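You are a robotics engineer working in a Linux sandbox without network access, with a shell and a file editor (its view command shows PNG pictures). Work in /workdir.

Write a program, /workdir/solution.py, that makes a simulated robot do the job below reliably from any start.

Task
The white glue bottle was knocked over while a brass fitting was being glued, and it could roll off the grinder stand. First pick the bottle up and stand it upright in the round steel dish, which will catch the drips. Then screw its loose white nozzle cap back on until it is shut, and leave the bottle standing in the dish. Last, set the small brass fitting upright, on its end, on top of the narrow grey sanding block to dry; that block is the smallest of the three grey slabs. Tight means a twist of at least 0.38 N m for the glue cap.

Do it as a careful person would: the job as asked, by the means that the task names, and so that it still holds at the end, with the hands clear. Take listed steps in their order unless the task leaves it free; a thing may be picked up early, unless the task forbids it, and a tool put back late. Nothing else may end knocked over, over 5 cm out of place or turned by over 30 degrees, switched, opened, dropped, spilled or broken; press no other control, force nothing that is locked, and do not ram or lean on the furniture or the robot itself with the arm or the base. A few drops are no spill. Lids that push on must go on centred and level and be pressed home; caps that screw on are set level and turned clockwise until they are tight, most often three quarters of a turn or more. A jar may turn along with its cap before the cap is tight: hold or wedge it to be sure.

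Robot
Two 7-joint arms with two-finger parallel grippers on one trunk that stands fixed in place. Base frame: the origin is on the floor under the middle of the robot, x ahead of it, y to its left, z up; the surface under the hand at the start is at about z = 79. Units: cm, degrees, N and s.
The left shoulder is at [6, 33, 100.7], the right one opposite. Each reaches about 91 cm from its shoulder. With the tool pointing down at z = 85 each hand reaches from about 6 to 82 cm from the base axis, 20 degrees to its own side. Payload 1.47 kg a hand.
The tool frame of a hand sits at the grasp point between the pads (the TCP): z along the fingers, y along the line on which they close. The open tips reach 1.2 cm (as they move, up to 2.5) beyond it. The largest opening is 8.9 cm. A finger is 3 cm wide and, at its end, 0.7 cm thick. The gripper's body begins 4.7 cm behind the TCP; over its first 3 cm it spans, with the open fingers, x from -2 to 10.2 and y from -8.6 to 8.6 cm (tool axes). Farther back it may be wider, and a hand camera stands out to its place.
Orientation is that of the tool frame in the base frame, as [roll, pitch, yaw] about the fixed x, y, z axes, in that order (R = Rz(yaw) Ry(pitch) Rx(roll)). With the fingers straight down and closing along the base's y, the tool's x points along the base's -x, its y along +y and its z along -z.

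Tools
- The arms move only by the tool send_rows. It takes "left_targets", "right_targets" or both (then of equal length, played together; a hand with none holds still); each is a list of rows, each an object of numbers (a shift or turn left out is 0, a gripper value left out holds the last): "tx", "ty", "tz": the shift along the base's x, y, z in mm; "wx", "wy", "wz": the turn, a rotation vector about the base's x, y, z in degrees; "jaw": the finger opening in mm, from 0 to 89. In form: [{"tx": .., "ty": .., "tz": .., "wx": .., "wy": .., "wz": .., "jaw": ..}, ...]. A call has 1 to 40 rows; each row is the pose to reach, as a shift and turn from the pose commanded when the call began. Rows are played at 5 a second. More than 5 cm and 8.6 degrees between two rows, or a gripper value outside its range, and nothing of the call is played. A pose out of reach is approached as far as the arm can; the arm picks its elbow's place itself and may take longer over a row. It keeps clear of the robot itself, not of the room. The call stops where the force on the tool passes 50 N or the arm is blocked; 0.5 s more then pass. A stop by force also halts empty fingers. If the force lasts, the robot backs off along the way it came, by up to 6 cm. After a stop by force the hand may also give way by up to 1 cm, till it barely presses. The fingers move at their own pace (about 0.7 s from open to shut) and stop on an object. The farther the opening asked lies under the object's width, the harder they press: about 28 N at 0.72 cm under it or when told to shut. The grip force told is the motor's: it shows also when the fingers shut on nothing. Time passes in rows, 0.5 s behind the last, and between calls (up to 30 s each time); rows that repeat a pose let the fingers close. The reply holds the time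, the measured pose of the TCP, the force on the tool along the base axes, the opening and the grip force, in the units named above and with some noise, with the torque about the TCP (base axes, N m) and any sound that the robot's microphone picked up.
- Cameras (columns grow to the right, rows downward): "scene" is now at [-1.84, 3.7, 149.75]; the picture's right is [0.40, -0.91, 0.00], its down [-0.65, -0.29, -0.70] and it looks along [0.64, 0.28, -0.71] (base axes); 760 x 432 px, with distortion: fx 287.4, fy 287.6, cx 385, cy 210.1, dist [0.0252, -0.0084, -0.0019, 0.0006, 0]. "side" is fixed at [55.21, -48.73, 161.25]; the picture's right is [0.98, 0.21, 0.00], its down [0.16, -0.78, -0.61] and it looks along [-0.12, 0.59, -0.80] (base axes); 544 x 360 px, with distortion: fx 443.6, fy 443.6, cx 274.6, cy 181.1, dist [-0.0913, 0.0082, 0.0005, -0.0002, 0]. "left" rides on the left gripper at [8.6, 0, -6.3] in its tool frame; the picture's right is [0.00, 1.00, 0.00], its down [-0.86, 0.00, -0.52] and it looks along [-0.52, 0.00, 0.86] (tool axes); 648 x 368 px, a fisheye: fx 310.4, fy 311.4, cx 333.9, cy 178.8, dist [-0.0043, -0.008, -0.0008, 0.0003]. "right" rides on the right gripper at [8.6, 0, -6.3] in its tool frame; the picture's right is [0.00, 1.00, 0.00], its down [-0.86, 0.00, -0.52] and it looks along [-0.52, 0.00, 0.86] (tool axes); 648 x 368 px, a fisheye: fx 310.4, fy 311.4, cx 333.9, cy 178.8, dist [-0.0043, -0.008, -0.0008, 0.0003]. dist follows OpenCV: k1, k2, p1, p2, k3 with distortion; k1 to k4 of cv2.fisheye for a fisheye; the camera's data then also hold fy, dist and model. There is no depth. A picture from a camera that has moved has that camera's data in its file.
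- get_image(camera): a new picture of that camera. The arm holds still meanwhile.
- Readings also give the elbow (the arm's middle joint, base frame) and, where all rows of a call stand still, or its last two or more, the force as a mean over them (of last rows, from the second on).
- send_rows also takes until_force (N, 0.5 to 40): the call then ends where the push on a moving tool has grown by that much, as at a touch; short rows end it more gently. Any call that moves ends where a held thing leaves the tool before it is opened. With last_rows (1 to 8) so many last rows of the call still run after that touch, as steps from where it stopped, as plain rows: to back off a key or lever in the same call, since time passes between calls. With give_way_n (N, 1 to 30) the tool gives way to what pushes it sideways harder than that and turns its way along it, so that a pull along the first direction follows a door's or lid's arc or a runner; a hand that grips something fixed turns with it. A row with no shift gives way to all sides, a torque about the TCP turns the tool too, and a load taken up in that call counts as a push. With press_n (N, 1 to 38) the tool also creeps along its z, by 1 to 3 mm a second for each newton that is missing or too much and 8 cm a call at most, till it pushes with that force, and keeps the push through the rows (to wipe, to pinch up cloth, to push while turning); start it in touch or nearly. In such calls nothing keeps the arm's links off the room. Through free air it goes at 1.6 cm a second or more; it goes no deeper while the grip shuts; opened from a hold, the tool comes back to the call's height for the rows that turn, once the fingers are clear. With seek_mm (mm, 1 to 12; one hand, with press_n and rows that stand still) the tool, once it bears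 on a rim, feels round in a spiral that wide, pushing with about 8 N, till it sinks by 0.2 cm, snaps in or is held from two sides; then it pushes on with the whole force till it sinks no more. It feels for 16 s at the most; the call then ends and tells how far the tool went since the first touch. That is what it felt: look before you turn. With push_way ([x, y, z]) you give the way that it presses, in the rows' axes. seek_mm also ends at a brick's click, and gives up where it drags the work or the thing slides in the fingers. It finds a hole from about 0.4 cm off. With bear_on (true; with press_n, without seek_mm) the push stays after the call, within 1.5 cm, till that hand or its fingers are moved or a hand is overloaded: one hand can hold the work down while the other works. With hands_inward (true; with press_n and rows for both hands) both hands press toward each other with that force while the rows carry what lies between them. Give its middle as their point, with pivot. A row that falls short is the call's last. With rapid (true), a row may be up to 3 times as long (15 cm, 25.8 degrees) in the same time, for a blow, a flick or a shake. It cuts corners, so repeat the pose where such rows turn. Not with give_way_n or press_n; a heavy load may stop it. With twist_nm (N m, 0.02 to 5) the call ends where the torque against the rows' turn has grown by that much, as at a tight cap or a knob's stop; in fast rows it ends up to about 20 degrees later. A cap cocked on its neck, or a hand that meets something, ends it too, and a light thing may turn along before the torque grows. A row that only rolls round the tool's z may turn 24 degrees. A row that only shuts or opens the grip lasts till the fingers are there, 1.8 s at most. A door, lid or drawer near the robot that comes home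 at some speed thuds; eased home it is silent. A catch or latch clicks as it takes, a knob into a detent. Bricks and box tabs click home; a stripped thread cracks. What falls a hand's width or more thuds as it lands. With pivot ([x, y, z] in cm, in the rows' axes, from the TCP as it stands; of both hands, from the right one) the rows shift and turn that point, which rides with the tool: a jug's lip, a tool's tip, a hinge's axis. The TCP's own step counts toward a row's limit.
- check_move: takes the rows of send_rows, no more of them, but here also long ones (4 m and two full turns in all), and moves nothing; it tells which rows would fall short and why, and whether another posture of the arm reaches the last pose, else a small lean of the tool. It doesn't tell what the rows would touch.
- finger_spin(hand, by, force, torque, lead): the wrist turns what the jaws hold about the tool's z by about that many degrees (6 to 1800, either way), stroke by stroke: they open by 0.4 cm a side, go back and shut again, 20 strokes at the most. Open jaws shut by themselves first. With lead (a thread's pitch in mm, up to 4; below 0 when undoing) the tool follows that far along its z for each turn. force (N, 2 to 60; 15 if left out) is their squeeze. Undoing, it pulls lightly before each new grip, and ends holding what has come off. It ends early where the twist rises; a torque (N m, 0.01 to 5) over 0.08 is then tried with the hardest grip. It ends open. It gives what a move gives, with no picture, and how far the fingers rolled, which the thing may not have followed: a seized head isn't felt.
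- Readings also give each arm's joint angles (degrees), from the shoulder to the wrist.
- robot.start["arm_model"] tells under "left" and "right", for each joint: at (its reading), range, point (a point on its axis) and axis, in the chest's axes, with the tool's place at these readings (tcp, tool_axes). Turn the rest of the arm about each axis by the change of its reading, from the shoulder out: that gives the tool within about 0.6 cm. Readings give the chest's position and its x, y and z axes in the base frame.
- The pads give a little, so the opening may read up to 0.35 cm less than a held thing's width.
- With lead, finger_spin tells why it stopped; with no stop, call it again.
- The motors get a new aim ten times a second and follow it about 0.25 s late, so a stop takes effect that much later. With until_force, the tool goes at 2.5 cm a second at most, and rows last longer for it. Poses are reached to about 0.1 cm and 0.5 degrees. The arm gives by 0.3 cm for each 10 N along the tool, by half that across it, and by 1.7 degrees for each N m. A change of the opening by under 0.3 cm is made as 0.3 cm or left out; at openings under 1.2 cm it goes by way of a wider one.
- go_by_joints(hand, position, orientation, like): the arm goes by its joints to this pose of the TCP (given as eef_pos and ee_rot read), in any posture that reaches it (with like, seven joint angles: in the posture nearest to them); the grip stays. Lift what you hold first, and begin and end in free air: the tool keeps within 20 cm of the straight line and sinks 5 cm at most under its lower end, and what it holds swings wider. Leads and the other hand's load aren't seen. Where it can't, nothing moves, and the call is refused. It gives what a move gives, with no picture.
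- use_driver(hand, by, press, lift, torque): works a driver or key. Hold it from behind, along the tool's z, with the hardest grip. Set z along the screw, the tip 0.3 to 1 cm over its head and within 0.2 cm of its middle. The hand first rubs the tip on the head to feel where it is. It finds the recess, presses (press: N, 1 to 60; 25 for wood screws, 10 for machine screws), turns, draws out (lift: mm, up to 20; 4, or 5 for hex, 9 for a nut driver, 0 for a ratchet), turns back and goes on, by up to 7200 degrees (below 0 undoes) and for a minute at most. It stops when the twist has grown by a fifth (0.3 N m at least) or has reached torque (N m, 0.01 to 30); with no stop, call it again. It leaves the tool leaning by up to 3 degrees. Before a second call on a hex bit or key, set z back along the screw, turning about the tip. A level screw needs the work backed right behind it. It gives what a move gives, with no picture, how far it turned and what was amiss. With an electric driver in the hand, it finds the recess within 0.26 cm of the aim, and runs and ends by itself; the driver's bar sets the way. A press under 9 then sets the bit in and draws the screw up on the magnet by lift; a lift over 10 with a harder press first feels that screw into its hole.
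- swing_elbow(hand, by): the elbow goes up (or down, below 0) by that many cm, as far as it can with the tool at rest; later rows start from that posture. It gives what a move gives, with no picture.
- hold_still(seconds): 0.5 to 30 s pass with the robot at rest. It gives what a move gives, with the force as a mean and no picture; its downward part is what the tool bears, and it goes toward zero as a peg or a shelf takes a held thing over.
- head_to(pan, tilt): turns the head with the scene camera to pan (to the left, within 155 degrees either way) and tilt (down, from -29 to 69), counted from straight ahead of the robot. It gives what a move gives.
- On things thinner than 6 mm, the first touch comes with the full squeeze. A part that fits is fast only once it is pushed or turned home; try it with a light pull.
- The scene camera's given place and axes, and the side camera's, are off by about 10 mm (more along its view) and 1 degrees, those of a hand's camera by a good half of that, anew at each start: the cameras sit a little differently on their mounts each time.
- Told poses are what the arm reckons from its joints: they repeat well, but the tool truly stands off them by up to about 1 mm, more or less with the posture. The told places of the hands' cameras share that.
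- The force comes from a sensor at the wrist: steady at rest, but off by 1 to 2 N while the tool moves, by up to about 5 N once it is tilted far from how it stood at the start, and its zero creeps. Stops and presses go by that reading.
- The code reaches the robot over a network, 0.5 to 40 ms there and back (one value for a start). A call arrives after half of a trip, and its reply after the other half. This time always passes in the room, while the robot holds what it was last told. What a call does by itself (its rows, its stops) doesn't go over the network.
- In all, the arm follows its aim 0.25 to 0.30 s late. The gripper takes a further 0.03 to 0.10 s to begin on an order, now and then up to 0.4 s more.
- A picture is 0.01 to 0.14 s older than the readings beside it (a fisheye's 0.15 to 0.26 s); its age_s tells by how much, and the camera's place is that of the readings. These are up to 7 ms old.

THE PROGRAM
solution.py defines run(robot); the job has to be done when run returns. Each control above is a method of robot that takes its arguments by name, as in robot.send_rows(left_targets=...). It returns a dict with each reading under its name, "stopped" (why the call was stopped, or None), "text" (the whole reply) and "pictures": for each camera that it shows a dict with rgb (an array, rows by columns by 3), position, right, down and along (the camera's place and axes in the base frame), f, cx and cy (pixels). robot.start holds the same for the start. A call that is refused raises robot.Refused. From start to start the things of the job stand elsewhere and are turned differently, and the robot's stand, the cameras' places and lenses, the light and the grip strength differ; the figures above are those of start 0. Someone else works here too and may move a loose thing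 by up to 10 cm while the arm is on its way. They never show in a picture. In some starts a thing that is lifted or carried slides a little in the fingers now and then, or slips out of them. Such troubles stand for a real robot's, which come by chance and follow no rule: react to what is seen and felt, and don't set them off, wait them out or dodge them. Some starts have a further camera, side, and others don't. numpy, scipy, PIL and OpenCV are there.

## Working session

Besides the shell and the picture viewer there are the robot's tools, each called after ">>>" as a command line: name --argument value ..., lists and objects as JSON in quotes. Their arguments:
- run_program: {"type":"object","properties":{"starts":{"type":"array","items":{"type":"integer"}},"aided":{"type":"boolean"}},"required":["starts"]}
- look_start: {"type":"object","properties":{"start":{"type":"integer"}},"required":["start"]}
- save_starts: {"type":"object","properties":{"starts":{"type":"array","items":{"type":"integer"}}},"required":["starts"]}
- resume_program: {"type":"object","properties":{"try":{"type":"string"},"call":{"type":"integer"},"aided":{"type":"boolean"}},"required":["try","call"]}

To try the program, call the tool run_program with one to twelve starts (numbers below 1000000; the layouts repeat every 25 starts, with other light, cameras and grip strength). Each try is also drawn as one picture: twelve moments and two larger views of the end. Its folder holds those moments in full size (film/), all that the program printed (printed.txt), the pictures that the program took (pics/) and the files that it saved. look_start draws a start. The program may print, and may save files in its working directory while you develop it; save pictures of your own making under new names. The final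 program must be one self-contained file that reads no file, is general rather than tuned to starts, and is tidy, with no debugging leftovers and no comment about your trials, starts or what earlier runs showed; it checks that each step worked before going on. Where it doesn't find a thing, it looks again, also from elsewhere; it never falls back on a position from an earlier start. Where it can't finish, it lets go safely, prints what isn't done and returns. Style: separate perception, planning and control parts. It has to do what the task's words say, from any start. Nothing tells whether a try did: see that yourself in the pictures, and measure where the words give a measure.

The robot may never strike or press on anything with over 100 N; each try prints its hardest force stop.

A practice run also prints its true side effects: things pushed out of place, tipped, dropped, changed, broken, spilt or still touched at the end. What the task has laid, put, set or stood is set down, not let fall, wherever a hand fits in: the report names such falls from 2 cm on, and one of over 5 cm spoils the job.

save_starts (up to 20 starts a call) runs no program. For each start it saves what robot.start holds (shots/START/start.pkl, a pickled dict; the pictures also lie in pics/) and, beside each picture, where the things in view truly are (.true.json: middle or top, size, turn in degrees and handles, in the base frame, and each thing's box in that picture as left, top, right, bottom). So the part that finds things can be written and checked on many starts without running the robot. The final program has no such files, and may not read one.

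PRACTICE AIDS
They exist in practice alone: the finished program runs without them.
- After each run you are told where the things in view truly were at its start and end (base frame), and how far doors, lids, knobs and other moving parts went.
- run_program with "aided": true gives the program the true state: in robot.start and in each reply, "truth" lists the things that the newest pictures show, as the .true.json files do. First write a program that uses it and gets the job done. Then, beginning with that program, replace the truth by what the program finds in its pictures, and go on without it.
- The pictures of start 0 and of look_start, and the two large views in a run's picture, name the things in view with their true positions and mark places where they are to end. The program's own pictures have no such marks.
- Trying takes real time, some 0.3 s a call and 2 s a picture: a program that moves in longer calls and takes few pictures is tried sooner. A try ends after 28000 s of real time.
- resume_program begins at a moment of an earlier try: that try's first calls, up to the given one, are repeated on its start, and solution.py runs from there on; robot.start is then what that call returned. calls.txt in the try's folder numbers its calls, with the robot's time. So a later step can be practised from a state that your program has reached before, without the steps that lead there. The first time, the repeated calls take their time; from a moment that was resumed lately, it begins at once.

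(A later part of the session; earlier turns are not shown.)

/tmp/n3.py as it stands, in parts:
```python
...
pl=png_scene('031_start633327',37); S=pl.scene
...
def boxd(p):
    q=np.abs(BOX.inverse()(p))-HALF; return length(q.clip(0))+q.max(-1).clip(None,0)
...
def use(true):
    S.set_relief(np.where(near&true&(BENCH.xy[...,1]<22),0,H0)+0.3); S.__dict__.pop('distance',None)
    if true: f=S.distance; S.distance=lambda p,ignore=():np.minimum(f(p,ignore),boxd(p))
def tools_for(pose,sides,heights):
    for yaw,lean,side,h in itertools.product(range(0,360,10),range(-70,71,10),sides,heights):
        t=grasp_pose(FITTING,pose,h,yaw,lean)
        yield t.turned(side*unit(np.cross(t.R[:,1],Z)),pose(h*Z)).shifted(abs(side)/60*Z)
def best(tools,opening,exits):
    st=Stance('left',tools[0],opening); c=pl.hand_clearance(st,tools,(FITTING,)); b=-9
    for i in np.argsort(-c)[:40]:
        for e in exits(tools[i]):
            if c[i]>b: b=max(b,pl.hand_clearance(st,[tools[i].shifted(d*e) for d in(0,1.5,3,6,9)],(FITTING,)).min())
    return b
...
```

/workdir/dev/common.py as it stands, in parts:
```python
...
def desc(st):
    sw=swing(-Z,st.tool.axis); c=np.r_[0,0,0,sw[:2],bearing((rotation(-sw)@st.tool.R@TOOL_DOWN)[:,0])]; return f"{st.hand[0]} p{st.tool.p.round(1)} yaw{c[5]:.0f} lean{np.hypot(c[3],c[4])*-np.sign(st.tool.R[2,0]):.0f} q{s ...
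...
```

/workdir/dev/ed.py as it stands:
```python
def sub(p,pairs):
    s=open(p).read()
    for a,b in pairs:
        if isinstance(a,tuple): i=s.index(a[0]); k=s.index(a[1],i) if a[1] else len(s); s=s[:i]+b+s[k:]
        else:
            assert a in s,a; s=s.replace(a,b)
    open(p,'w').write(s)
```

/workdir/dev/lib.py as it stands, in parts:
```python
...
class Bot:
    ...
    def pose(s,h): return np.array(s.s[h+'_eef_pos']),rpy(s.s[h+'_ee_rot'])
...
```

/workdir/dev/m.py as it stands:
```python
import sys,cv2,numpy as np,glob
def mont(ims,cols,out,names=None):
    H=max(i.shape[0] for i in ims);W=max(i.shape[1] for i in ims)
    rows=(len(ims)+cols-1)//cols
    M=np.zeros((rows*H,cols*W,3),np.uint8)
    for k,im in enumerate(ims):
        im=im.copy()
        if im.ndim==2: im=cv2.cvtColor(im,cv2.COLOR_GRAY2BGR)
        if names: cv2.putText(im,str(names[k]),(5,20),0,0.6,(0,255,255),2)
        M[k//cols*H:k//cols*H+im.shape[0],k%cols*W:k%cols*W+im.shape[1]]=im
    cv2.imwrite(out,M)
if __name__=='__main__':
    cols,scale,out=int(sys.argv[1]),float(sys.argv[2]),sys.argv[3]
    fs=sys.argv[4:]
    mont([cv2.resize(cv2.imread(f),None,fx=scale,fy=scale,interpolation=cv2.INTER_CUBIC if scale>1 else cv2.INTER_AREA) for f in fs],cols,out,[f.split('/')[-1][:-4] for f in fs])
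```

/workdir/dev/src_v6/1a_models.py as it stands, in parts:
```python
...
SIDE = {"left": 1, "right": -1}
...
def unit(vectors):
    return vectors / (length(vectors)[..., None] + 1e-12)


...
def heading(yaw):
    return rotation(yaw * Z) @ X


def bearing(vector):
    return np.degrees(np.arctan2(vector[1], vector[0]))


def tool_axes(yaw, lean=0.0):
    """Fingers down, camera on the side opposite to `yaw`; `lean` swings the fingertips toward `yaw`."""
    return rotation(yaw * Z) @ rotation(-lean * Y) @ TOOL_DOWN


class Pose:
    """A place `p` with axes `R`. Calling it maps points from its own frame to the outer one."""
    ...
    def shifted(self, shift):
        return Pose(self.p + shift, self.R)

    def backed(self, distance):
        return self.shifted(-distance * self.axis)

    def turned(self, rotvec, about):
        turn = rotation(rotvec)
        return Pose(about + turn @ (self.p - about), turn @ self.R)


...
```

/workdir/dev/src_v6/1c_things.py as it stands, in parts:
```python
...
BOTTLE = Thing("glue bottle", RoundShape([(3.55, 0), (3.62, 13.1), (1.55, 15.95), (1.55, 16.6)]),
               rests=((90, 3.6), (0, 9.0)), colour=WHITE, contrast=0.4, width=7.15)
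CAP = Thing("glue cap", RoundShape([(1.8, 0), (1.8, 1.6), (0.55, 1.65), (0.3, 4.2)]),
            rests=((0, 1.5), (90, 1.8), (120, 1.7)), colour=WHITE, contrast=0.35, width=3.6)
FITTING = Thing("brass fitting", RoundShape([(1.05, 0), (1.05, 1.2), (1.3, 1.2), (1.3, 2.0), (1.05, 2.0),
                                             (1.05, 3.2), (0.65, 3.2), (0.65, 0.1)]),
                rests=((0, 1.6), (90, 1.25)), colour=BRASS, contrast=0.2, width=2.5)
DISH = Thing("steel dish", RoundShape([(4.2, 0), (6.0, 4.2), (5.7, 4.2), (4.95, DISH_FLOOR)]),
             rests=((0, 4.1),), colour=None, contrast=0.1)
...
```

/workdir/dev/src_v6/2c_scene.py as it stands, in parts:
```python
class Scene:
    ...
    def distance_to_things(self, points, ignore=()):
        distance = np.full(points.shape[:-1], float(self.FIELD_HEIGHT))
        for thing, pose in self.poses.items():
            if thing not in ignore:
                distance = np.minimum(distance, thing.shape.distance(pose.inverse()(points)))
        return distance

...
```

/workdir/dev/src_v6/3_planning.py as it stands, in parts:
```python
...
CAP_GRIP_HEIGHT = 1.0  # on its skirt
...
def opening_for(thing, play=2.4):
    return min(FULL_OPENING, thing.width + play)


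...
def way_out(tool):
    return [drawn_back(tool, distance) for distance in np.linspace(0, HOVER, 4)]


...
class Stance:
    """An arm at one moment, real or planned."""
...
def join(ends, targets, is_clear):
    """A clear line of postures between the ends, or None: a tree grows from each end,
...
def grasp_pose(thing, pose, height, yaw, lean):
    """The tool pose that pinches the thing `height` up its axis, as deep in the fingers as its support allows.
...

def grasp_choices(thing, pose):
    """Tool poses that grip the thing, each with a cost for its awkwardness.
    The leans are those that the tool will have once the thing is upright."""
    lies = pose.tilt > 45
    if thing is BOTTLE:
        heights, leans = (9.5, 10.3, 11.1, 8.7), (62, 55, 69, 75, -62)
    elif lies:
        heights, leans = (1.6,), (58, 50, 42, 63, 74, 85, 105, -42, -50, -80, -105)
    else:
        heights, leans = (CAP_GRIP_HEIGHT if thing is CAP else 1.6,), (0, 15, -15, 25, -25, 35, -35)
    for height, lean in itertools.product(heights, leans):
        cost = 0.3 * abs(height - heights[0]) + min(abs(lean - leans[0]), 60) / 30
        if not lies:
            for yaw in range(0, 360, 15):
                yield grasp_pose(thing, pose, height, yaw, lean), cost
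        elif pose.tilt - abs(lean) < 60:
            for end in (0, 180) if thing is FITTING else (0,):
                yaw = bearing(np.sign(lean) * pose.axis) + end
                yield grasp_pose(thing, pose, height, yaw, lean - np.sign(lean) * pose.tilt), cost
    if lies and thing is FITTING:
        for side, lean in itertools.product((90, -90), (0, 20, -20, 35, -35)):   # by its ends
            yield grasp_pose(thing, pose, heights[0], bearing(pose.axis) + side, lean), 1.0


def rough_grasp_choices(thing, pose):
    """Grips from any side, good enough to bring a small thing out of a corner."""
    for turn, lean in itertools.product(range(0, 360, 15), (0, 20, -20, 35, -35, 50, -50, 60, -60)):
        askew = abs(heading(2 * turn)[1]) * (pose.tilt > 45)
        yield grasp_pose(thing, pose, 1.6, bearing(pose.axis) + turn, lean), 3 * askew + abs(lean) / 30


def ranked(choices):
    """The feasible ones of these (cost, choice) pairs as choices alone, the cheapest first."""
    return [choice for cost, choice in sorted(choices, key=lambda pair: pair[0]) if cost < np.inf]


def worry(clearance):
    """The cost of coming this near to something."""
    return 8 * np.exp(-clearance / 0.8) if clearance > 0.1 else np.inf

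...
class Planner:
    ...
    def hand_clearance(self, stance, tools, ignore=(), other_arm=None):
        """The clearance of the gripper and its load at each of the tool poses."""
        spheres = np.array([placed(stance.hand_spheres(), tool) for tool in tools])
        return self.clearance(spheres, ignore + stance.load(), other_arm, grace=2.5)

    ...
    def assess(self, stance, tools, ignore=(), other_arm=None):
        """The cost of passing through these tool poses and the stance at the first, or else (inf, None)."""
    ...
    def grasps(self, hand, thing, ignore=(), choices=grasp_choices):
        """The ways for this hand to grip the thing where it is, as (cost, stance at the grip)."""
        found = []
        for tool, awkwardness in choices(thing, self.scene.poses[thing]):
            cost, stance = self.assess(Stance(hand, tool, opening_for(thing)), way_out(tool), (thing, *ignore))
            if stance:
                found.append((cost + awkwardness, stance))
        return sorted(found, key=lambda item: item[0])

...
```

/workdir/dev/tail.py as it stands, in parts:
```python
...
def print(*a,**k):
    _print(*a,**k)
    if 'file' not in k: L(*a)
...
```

```bash
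cd /workdir && for f in /tmp/n3.py /tmp/n4.py /tmp/n5.py /tmp/n6.py; do echo "== $f"; cat $f; done; cat runs/031_start633327/printed.txt | tail -20; nproc; free -g
```

```text
== /tmp/n3.py
exec(open('/workdir/dev/common.py').read())
pl=png_scene('031_start633327',37); S=pl.scene
BOX=Pose([65.2,16.6,89.0],rotation(-57*Z)@rotation(22*Y)); HALF=np.array([9.5,7.1,7.0])
def boxd(p):
    q=np.abs(BOX.inverse()(p))-HALF; return length(q.clip(0))+q.max(-1).clip(None,0)
H0=S.relief.copy()
near=np.min([boxd(BENCH.points(z)) for z in range(80,100,2)],0)<2.5
def use(true):
    S.set_relief(np.where(near&true&(BENCH.xy[...,1]<22),0,H0)+0.3); S.__dict__.pop('distance',None)
    if true: f=S.distance; S.distance=lambda p,ignore=():np.minimum(f(p,ignore),boxd(p))
def tools_for(pose,sides,heights):
    for yaw,lean,side,h in itertools.product(range(0,360,10),range(-70,71,10),sides,heights):
        t=grasp_pose(FITTING,pose,h,yaw,lean)
        yield t.turned(side*unit(np.cross(t.R[:,1],Z)),pose(h*Z)).shifted(abs(side)/60*Z)
def best(tools,opening,exits):
    st=Stance('left',tools[0],opening); c=pl.hand_clearance(st,tools,(FITTING,)); b=-9
    for i in np.argsort(-c)[:40]:
        for e in exits(tools[i]):
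            if c[i]>b: b=max(b,pl.hand_clearance(st,[tools[i].shifted(d*e) for d in(0,1.5,3,6,9)],(FITTING,)).min())
    return b
old=lambda t:[unit(drawn_back(t).p-t.p)]
new=lambda t:[Z,-t.axis,unit(-t.axis*(X+Y)+.3*Z)]
P=[np.array([55.+dx,6+dy,79]) for dx in range(10,-3,-2) for dy in range(10,-11,-2) if np.hypot(dx,dy)<10.3]
P=[p for p in P if boxd(p+3*Z)>1.5 and S.distance_to_things((p+Z)[None],(FITTING,))[0]>1.6]+[np.array([64.2,3.8,79])]
if __name__=='__main__':
  print('        pos      | relief: base narrow +exits +side +high | true box: same')
  for p in P:
    S.poses[FITTING]=Pose(p); row=[]
    for true in(False,True):
        use(true); T=list(tools_for(Pose(p),(0,),(1.6,)))
        row+=[best(T,4.9,old)]
        if not true and row[0]>0.5: break
        row+=[best(T,3.7,old),best(T,3.7,new),best(list(tools_for(Pose(p),(0,-15,15),(1.6,))),3.7,new),best(list(tools_for(Pose(p),(0,-15,15),(1.6,2.5))),3.7,new)]
    if len(row)>1: print(p[:2],' '.join(f'{x:5.1f}' for x in row[:5]),'|',' '.join(f'{x:5.1f}' for x in row[5:]),flush=True)
  print(len(P))
== /tmp/n4.py
__name__='x'; exec(open('/tmp/n3.py').read())
B0=dict(S.poses)
P=[np.array([55.+dx,6+dy,79]) for dx in range(-10,11,2) for dy in range(10,-11,-2) if 4<np.hypot(dx,dy)<10.3]
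P=[p for p in P if boxd(p+3*Z)>1.4]
print('dish offset: n | blocked now | +narrow,side,exits | +true box | no bottle: now, +ext, +true')
for off in((5.3,-12.7),(0,-11.7),(2.9,-16.7),(3.3,-14),(1.2,-13.7),(-.3,-16.5),(2.1,-15.4)):
    sh=np.array([55+off[0],6+off[1],79])-B0[DISH].p; S.poses={**B0,DISH:B0[DISH].shifted(sh),BOTTLE:Pose(B0[DISH].p+sh+1.4*Z),CAP:Pose(B0[DISH].p+sh+18*Z)}
    Q=[p for p in P if S.distance_to_things((p+3*Z)[None],(FITTING,))[0]>1.5]; out=[len(Q)]; left=Q
    for nb in (0,1):
        if nb: S.poses.pop(BOTTLE); S.poses.pop(CAP)
        rest=left
        for true,sides,op,ex in((False,(0,),4.9,old),(False,(0,-15,15),3.7,new),(True,(0,-15,15),3.7,new)):
            use(true); rest=[p for p in rest if best(list(tools_for(Pose(p),sides,(1.6,))),op,ex)<=0.1]; out.append(len(rest))
            if not nb and not true: left=rest
    print(off,out,[tuple((p[:2]-[55,6]).astype(int).tolist()) for p in rest],flush=True)
== /tmp/n5.py
exec(open('/workdir/dev/common.py').read())
run='031_start633327'
fs=[f for f in sorted(glob.glob(f'/workdir/runs/{run}/pics/*.png')) if '/000' not in f]
def scans_of(views):
    def remoteness(a, b):
        apart = length(a.pose.p - b.pose.p)
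        return apart + 15 * length(a.pose.axis - b.pose.axis) + 100 * (apart < 3)
    for view in views:
        rays = view.own_rays(view.pixels()) @ view.pose.R.T
        for partner in sorted(views, key=lambda other: remoteness(view, other))[:2]:
            if remoteness(view, partner) < 20: yield view, stereo_ranges(view, partner, rays).astype(np.float32)
for first in(0,37):
    M=pickle.load(open(f'/workdir/dev/cache_{run}_{first}.pkl','rb'))[0]
    V=[png_view(f,0,M[f[:-4].split('_')[-1]]) for f in fs[first:first+20]]; SC=list(scans_of(V))
    G=Grid((48,-20),(80,28),0.5); zs=np.arange(80.5,96,0.5); P=np.array([G.points(z) for z in zs]); Q=P.reshape(-1,3); B=[]
    for v,r in SC:
        b=np.full(len(Q),np.nan,np.float16); s=v.sees(Q); c,w=np.rint(v.project(Q[s])).astype(int).T; b[s]=r[w,c]-length(Q[s]-v.pose.p); B.append(b.reshape(P.shape[:-1]))
    pickle.dump((P,np.array(B)),open(f'/tmp/beyond{first}.pkl','wb'))
== /tmp/n6.py
__name__='x'; exec(open('/tmp/n3.py').read())
ims=[];names=[]
for first in(0,37):
    P,B=pickle.load(open(f'/tmp/beyond{first}.pkl','rb')); H=png_scene('031_start633327',first).scene.relief[BENCH.cells(P[0])]
    past=(B>1.0).sum(0); at=(np.abs(B)<0.6).sum(0); d=boxd(P)
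    free=np.logical_and.accumulate((past>=2)&(past>at),0); solid=(P[...,2]<=H)
    print(first,'carved',(solid&free).sum(),'of which inside box',(solid&free&(d<0)).sum(),'deepest',d[solid&free].min())
    for k in(3,9,15,21):
        im=np.zeros(P.shape[1:3]+(3,),np.uint8); im[solid[k]]=(150,150,150); im[solid[k]&free[k]]=(0,200,0); im[solid[k]&~free[k]&(past[k]>=2)&(past[k]>at[k])]=(200,100,0); im[np.abs(d[k])<0.25]=(0,0,255)
        ims.append(cv2.resize(im[::-1,::-1],None,fx=3.6,fy=3.6,interpolation=0)); names.append(f'{first} z{P[k,0,0,2]}')
mont(ims,4,'/tmp/a.png',names)
done: stand the glue bottle in the dish
cap tightened to 0.49 N m
done: screw the cap on
setback: there is no clear way to a grip
setback: there is no clear way to a grip
setback: there is no clear way to a grip
setback: there is no clear way to a grip
setback: there is no clear way to a grip
setback: there is no clear way to a grip
setback: there is no clear way to a grip
not done: stand the brass fitting on the block
2
               total        used        free      shared  buff/cache   available
Mem:               3           0           3           0           0           3
Swap:              0           0           0
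```

```bash
cd /workdir && ls runs/031_start633327 runs/031_start633327/film
```

```text
runs/031_start633327:
calls.txt
film
film.png
pics
printed.txt
solution.py

runs/031_start633327/film:
00_0s.png
01_22s.png
02_58s.png
03_112s.png
04_139s.png
05_199s.png
06_250s.png
07_350s.png
08_446s.png
09_575s.png
10_843s.png
11_898s.png
```

View /workdir/runs/031_start633327/film.png

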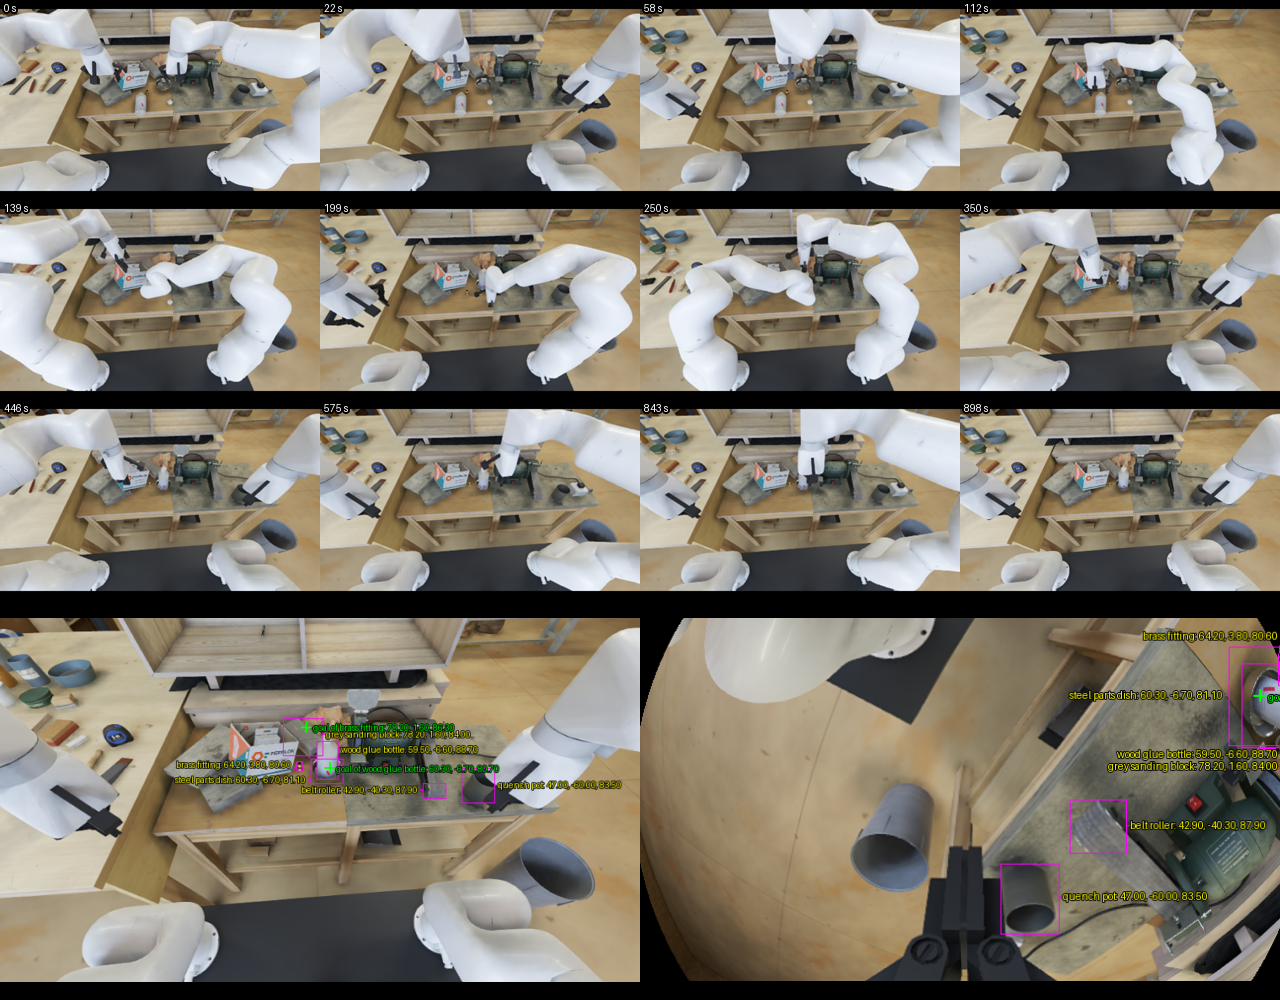

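```bash
cd /workdir && ls runs/031_start633327/pics/*.png | sed -n 33,60p | xargs -n1 basename | tr '\n' ' '; F=$(ls runs/031_start633327/pics/*.png | grep -v '/000'); python3 dev/m.py 2 1 /tmp/a.png $(echo "$F" | sed -n '36p;37p;40p;41p')
```

```text
155_right.png 167_left.png 171_left.png 176_right.png 218_right.png 220_right.png 232_left.png 237_left.png 240_left.png 251_left.png 254_left.png 257_left.png 260_left.png 263_left.png 266_left.png 269_left.png 272_left.png 276_left.png 280_left.png 288_right.png 291_right.png 295_right.png 298_right.png 301_right.png 304_right.png 307_right.png 310_right.png 313_right.png 
```

View /tmp/a.png

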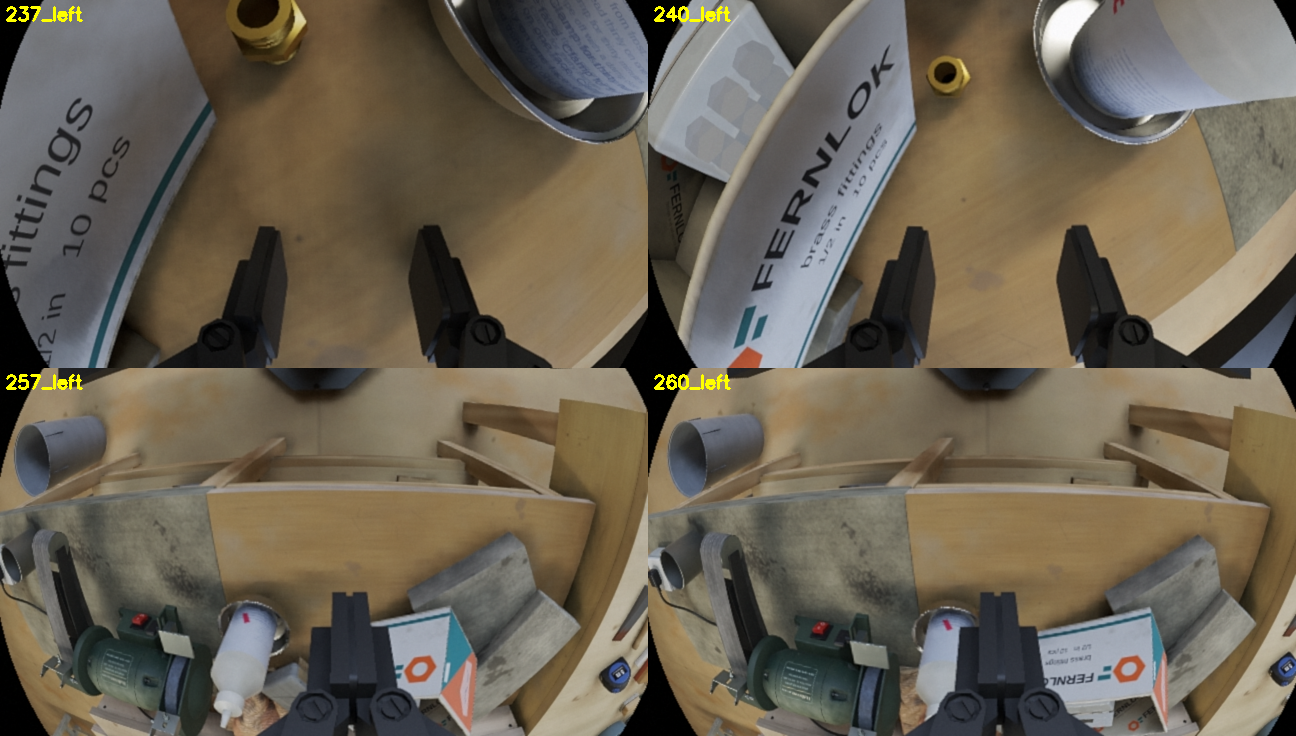

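```bash
cd /workdir && cat > /tmp/n7.py <<'EOF'
__name__='x'; exec(open('/tmp/n3.py').read())
B0=dict(S.poses)
P=[np.array([55.+dx,6+dy,79]) for dx in range(-10,11,2) for dy in range(10,-11,-2) if 4<np.hypot(dx,dy)<10.3]
P=[p for p in P if boxd(p+3*Z)>1.4]+[np.array([64.2,3.8,79])]
def shallow(pose,sides,h=2.3,over=0.5):
    for yaw,lean,side in itertools.product(range(0,360,10),range(-70,71,10),sides):
        R=tool_axes(yaw,lean); t=Pose(pose(h*Z),R).shifted(-np.sign(lean)*0.85*abs(np.sin(np.radians(lean)))*R[:,0]).backed(2.45-over)
        yield t.turned(side*unit(np.cross(t.R[:,1],Z)),pose(h*Z))
for off in((5.3,-12.7),(0,-11.7),(2.9,-16.7)):
    sh=np.array([55+off[0],6+off[1],79])-B0[DISH].p; S.poses={**B0,DISH:B0[DISH].shifted(sh),BOTTLE:Pose(B0[DISH].p+sh+1.4*Z),CAP:Pose(B0[DISH].p+sh+18*Z)}
    Q=[p for p in P if S.distance_to_things((p+3*Z)[None],(FITTING,))[0]>1.5]
    use(False); rest=[p for p in Q if best(list(tools_for(Pose(p),(0,),(1.6,))),4.9,old)<=0.1]
    print(off,len(Q),len(rest))
    for p in rest:
        row=[]
        for true in(False,True):
            use(true)
            row+=[best(list(tools_for(Pose(p),(0,),(1.6,))),3.7,new),best(list(tools_for(Pose(p),(0,-15,15),(1.6,))),3.7,new),best(list(shallow(Pose(p),(0,))),3.7,new),best(list(shallow(Pose(p),(0,-15,15))),3.7,new)]
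        print('  ',p[:2],' '.join(f'{x:5.1f}' for x in row[:4]),'|',' '.join(f'{x:5.1f}' for x in row[4:]),flush=True)
EOF
time python3 /tmp/n7.py
```

```text
(5.3, -12.7) 56 12
   [55. 16.]  -9.0  -9.0  -9.0  -0.2 |   1.1   1.1   0.9   1.3
   [55. 14.]   0.1   0.1   0.6   0.9 |   1.6   1.6   1.7   1.9
   [57. 12.]  -6.0  -0.5   0.2   0.3 |   0.6   0.8   1.1   1.1
   [59. 10.]  -9.0  -9.0  -7.1  -0.3 |  -0.2  -0.1   0.5   0.5
   [61.  6.]  -2.5  -2.5  -0.1   0.0 |   0.1   0.5   0.4   0.9
   [61.  4.]  -0.0   0.3   0.2   0.6 |   0.3   1.1   0.8   1.4
   [61.  2.]   0.1   0.2  -0.1   0.4 |   0.1   0.4   0.0   0.4
   [63.  4.]  -9.0  -8.4  -3.0  -0.6 |  -0.5  -0.3  -0.4  -0.1
   [63.  2.]  -1.5  -0.3  -0.9  -0.3 |  -0.2   0.2   0.2   0.2
   [63.  0.]  -0.5  -0.5  -0.4  -0.4 |  -0.5  -0.5  -0.4  -0.2
   [65.  4.]  -9.0  -9.0  -8.1  -7.1 |  -0.9  -0.1  -0.8   0.1
   [64.2  3.8]  -9.0  -8.7  -5.6  -5.6 |  -0.5  -0.4  -0.6  -0.1
(0, -11.7) 50 17
   [55. 16.]  -9.0  -9.0  -9.0  -0.2 |   1.1   1.1   0.9   1.3
   [55. 14.]   0.1   0.1   0.6   0.9 |   1.6   1.6   1.7   1.9
   [57. 12.]  -6.0  -0.5   0.2   0.3 |   0.6   0.8   1.1   1.1
   [57.  2.]  -0.1   0.3  -0.3   0.2 |  -0.1   0.4  -0.3   0.2
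   [59. 10.]  -9.0  -9.0  -7.1  -0.3 |  -0.2  -0.1   0.5   0.5
   [59.  8.]  -0.1   0.0   0.2   0.6 |   0.5   0.6   0.9   1.1
   [59.  2.]  -0.2   0.2  -0.2   0.3 |   0.1   0.2  -0.2   0.3
   [61.  6.]  -2.5  -2.5  -0.9  -0.3 |  -0.3  -0.2  -0.0   0.3
   [61.  4.]  -0.1  -0.1  -0.0   0.1 |   0.2   0.4   0.5   0.7
   [61.  2.]  -0.3   0.2   0.1   0.4 |  -0.1   0.5   0.7   0.7
   [61.  0.]  -0.6  -0.2  -0.5  -0.2 |  -0.5  -0.4  -0.5  -0.2
   [61. -2.]  -0.5  -0.4  -0.2  -0.2 |  -0.5  -0.2  -0.2  -0.1
   [63.  4.]  -9.0  -8.4  -5.5  -3.7 |  -0.5  -0.4  -0.5  -0.3
   [63.  2.]  -2.0  -1.2  -0.4  -0.4 |   0.2   0.2   0.4   0.4
   [63.  0.]   0.1   0.2   0.2   0.4 |   1.0   1.0   1.0   1.0
   [65.  4.]  -9.0  -9.0  -8.1  -6.8 |  -1.0   0.2  -0.5   0.2
   [64.2  3.8]  -9.0  -8.7  -6.7  -4.4 |  -0.6  -0.1  -0.6  -0.1
(2.9, -16.7) 62 11
   [55. 16.]  -9.0  -9.0  -9.0  -0.2 |   1.1   1.1   0.9   1.3
   [55. 14.]   0.1   0.1   0.6   0.9 |   1.6   1.6   1.7   1.9
   [57. 12.]  -6.0  -0.5   0.2   0.3 |   0.6   0.8   1.1   1.1
   [59. 10.]  -9.0  -9.0  -7.1  -0.3 |  -0.2  -0.1   0.5   0.5
   [61.  6.]  -2.5  -2.5   0.1   0.2 |   0.7   0.7   1.0   1.0
   [61. -2.]   0.6   0.8   0.4   0.8 |   0.6   1.0   0.5   0.9
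   [63.  4.]  -9.0  -8.4  -1.6  -0.3 |  -0.3  -0.2   0.1   0.4
   [63.  2.]  -0.3   0.0  -0.0   0.2 |   1.3   1.3   1.1   1.4
   [63.  0.]   0.4   0.6   0.5   1.1 |   1.3   1.7   1.9   2.1
   [65.  4.]  -9.0  -9.0  -8.1  -7.2 |  -0.4   0.2  -0.5   0.2
   [64.2  3.8]  -9.0  -8.7  -3.1  -3.1 |  -0.2  -0.1  -0.4  -0.1
real	2m2.982s
user	1m53.181s
sys	0m9.937s
```

```bash
cd /workdir && cat > /tmp/e.py <<'EOF'
exec(open('dev/ed.py').read())
sub('src/3_planning.py',[
(('def grasp_choices(thing, pose):','def ranked(choices):'),'''def grasp_choices(thing, pose):
    """Tool poses and openings that grip the thing, each with a cost for its awkwardness.
    The leans are those that the tool will have once the thing is upright."""
    lies, opening = pose.tilt > 45, opening_for(thing)
    if thing is BOTTLE:
        heights, leans = (9.5, 10.3, 11.1, 8.7), (62, 55, 69, 75, -62)
    elif lies:
        heights, leans = (1.6,), (58, 50, 42, 63, 74, 85, 105, -42, -50, -80, -105)
    else:
        heights, leans = (CAP_GRIP_HEIGHT if thing is CAP else 1.6,), (0, 15, -15, 25, -25, 35, -35)
    for height, lean in itertools.product(heights, leans):
        cost = 0.3 * abs(height - heights[0]) + min(abs(lean - leans[0]), 60) / 30
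        if not lies:
            for yaw in range(0, 360, 15):
                yield grasp_pose(thing, pose, height, yaw, lean), opening, cost
        elif pose.tilt - abs(lean) < 60:
            for end in (0, 180) if thing is FITTING else (0,):
                yaw = bearing(np.sign(lean) * pose.axis) + end
                yield grasp_pose(thing, pose, height, yaw, lean - np.sign(lean) * pose.tilt), opening, cost
    if lies and thing is FITTING:
        for side, lean in itertools.product((90, -90), (0, 20, -20, 35, -35)):   # by its ends
            yield grasp_pose(thing, pose, heights[0], bearing(pose.axis) + side, lean), opening, 1.0


def rough_grasp_choices(thing, pose):
    """Grips that are good enough to bring a small thing out of a corner: from any side,
    with little play, and if need be with the fingertips only or canted to one side."""
    lies, pinch = pose.tilt > 45, pose(1.6 * Z)
    shallows = (0.5, 1.0) if thing is FITTING and not lies else (0.5,)
    for turn, lean in itertools.product(range(0, 360, 10), (0, 20, -20, 35, -35, 48, -48, 60, -60)):
        deep = grasp_pose(thing, pose, 1.6, bearing(pose.axis) + turn, lean)
        askew = abs(heading(2 * turn)[1]) * lies
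        for shallow, cant in ((0, 0), *itertools.product(shallows, (0, 15, -15))):
            tool = deep.turned(cant * np.cross(deep.R[:, 1], Z), pinch).shifted(0.7 * shallow * Z).backed(0.6 * shallow)
            span = 2 * np.abs((pose(thing.shape.surface) - tool.p) @ tool.R[:, 1]).max()
            yield tool, opening_for(thing, span - thing.width + 1.0), 3 * askew + abs(lean) / 30 + shallow + abs(cant) / 10


'''),
('''        for tool, awkwardness in choices(thing, self.scene.poses[thing]):
            cost, stance = self.assess(Stance(hand, tool, opening_for(thing)), way_out(tool), (thing, *ignore))
''','''        for tool, opening, awkwardness in choices(thing, self.scene.poses[thing]):
            cost, stance = self.assess(Stance(hand, tool, opening), way_out(tool), (thing, *ignore))
''')])
EOF
cat dev/ed.py; python3 /tmp/e.py && diff src/3_planning.py dev/src_v6/3_planning.py | head -70
cat > /tmp/n8.py <<'EOF'
__name__='x'; exec(open('/tmp/n3.py').read())
B0=dict(S.poses)
P=[np.array([55.+dx,6+dy,79]) for dx in range(-10,11,2) for dy in range(10,-11,-2) if 4<np.hypot(dx,dy)<10.3]
P=[p for p in P if boxd(p+3*Z)>1.4]
for off in (((5.3,-12.7),(0,-11.7),(2.9,-16.7))[int(sys.argv[1])],):
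    sh=np.array([55+off[0],6+off[1],79])-B0[DISH].p; S.poses={**B0,DISH:B0[DISH].shifted(sh),BOTTLE:Pose(B0[DISH].p+sh+1.4*Z),CAP:Pose(B0[DISH].p+sh+18*Z)}
    Q=[p for p in P if S.distance_to_things((p+3*Z)[None],(FITTING,))[0]>1.5]; n=0
    for p in Q:
        S.poses[FITTING]=Pose(p)
        if max(pl.hand_clearance(Stance('left',t,o),way_out(t),(FITTING,)).min() for t,o,c in grasp_choices(FITTING,Pose(p)))>0.6: continue
        if any(pl.grasps(h,FITTING) for h in SIDE): continue
        t=time.time(); G=sorted([g for h in SIDE for g in pl.grasps(h,FITTING,choices=rough_grasp_choices)],key=lambda g:g[0]); n+=not G
        print(p[:2],len(G),f'{time.time()-t:.0f}s',*( (f'{G[0][0]:.1f}',desc(G[0][1]),f'op{G[0][1].opening:.1f} cant{np.degrees(G[0][1].tool.R[2,1]):.0f}',pl.hand_clearance(G[0][1],way_out(G[0][1].tool),(FITTING,)).min().round(2)) if G else ()),flush=True)
    print(off,len(Q),'blocked',n)
EOF
(python3 /tmp/n8.py 0 > /tmp/o0 & python3 /tmp/n8.py 1 > /tmp/o1; wait); cat /tmp/o0 /tmp/o1
```

```text
def sub(p,pairs):
    s=open(p).read()
    for a,b in pairs:
        if isinstance(a,tuple): i=s.index(a[0]); k=s.index(a[1],i) if a[1] else len(s); s=s[:i]+b+s[k:]
        else:
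            assert a in s,a; s=s.replace(a,b)
    open(p,'w').write(s)
166c166
<     """Tool poses and openings that grip the thing, each with a cost for its awkwardness.
---
>     """Tool poses that grip the thing, each with a cost for its awkwardness.
168c168
<     lies, opening = pose.tilt > 45, opening_for(thing)
---
>     lies = pose.tilt > 45
179c179
<                 yield grasp_pose(thing, pose, height, yaw, lean), opening, cost
---
>                 yield grasp_pose(thing, pose, height, yaw, lean), cost
183c183
<                 yield grasp_pose(thing, pose, height, yaw, lean - np.sign(lean) * pose.tilt), opening, cost
---
>                 yield grasp_pose(thing, pose, height, yaw, lean - np.sign(lean) * pose.tilt), cost
186c186
<             yield grasp_pose(thing, pose, heights[0], bearing(pose.axis) + side, lean), opening, 1.0
---
>             yield grasp_pose(thing, pose, heights[0], bearing(pose.axis) + side, lean), 1.0
190,200c190,193
<     """Grips that are good enough to bring a small thing out of a corner: from any side,
<     with little play, and if need be with the fingertips only or canted to one side."""
<     lies, pinch = pose.tilt > 45, pose(1.6 * Z)
<     shallows = (0.5, 1.0) if thing is FITTING and not lies else (0.5,)
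<     for turn, lean in itertools.product(range(0, 360, 10), (0, 20, -20, 35, -35, 48, -48, 60, -60)):
<         deep = grasp_pose(thing, pose, 1.6, bearing(pose.axis) + turn, lean)
<         askew = abs(heading(2 * turn)[1]) * lies
<         for shallow, cant in ((0, 0), *itertools.product(shallows, (0, 15, -15))):
<             tool = deep.turned(cant * np.cross(deep.R[:, 1], Z), pinch).shifted(0.7 * shallow * Z).backed(0.6 * shallow)
<             span = 2 * np.abs((pose(thing.shape.surface) - tool.p) @ tool.R[:, 1]).max()
<             yield tool, opening_for(thing, span - thing.width + 1.0), 3 * askew + abs(lean) / 30 + shallow + abs(cant) / 10
---
>     """Grips from any side, good enough to bring a small thing out of a corner."""
>     for turn, lean in itertools.product(range(0, 360, 15), (0, 20, -20, 35, -35, 50, -50, 60, -60)):
>         askew = abs(heading(2 * turn)[1]) * (pose.tilt > 45)
>         yield grasp_pose(thing, pose, 1.6, bearing(pose.axis) + turn, lean), 3 * askew + abs(lean) / 30
334,335c327,328
<         for tool, opening, awkwardness in choices(thing, self.scene.poses[thing]):
<             cost, stance = self.assess(Stance(hand, tool, opening), way_out(tool), (thing, *ignore))
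---
>         for tool, awkwardness in choices(thing, self.scene.poses[thing]):
>             cost, stance = self.assess(Stance(hand, tool, opening_for(thing)), way_out(tool), (thing, *ignore))
[55. 16.] 0 3s
[55. 14.] 34 3s 8.4 l p[53.8 13.3 82.7] yaw-150 lean-60 q[ 20  22  22 130 -94  61 145] op3.6 cant0 0.55
[57. 12.] 2 3s 12.8 l p[55.6 11.6 82.6] yaw-141 lean-61 q[  19   23   21  129 -104   57  162] op4.2 cant15 0.14
[59. 10.] 0 3s
[59.  8.] 32 3s 8.7 l p[57.8  7.3 82.7] yaw-150 lean-60 q[ 30  31  15 115 -89  62 139] op3.6 cant0 0.48
[59.  2.] 122 4s 6.8 r p[58.4  2.1 83.2] yaw-63 lean25 q[ 35  33   6  98 -38  44 -51] op4.2 cant15 0.86
[61.  6.] 0 5s
[61.  4.] 35 5s 8.6 l p[60.6  3.9 83.2] yaw20 lean20 q[  29   30    3  103  -28   38 -107] op3.6 cant0 0.22
[61.  2.] 6 5s 10.1 r p[60.2  2.4 81.7] yaw150 lean-60 q[ 41  44  10  93 -81  66 131] op3.6 cant0 0.13
[63.  4.] 0 5s
[63.  2.] 0 5s
[63.  0.] 0 5s
[65.  4.] 0 3s
(5.3, -12.7) 55 blocked 7
[55. 16.] 0 3s
[55. 14.] 34 3s 8.4 l p[53.8 13.3 82.7] yaw-150 lean-60 q[ 20  22  22 130 -94  61 145] op3.6 cant0 0.55
[57. 12.] 2 3s 12.8 l p[55.6 11.6 82.6] yaw-141 lean-61 q[  19   23   21  129 -104   57  162] op4.2 cant15 0.14
[57.  2.] 2 4s 10.1 r p[56.4  2.3 83.2] yaw-83 lean25 q[ 36  36   8  91 -36  57 -33] op4.2 cant15 0.22
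[59. 10.] 0 5s
[59.  8.] 12 5s 9.9 l p[58.   7.4 83. ] yaw-150 lean-48 q[ 29  27  10 114 -77  49 127] op3.6 cant0 0.23
[59.  2.] 0 5s
[61.  6.] 0 5s
[61.  4.] 0 3s
[61.  2.] 6 3s 10.3 l p[60.5  2.3 83.2] yaw23 lean25 q[  29   27    0  113  -21   16 -109] op4.2 cant-15 0.23
[61.  0.] 0 4s
[61. -2.] 0 5s
[63.  4.] 0 5s
[63.  2.] 0 4s
[63.  0.] 7 5s inf r p[63.3 -0.4 82.6] yaw67 lean25 q[ 20  44   3  80  27  56 120] op4.0 cant15 0.43
[65.  4.] 0 4s
(0, -11.7) 49 blocked 10
```

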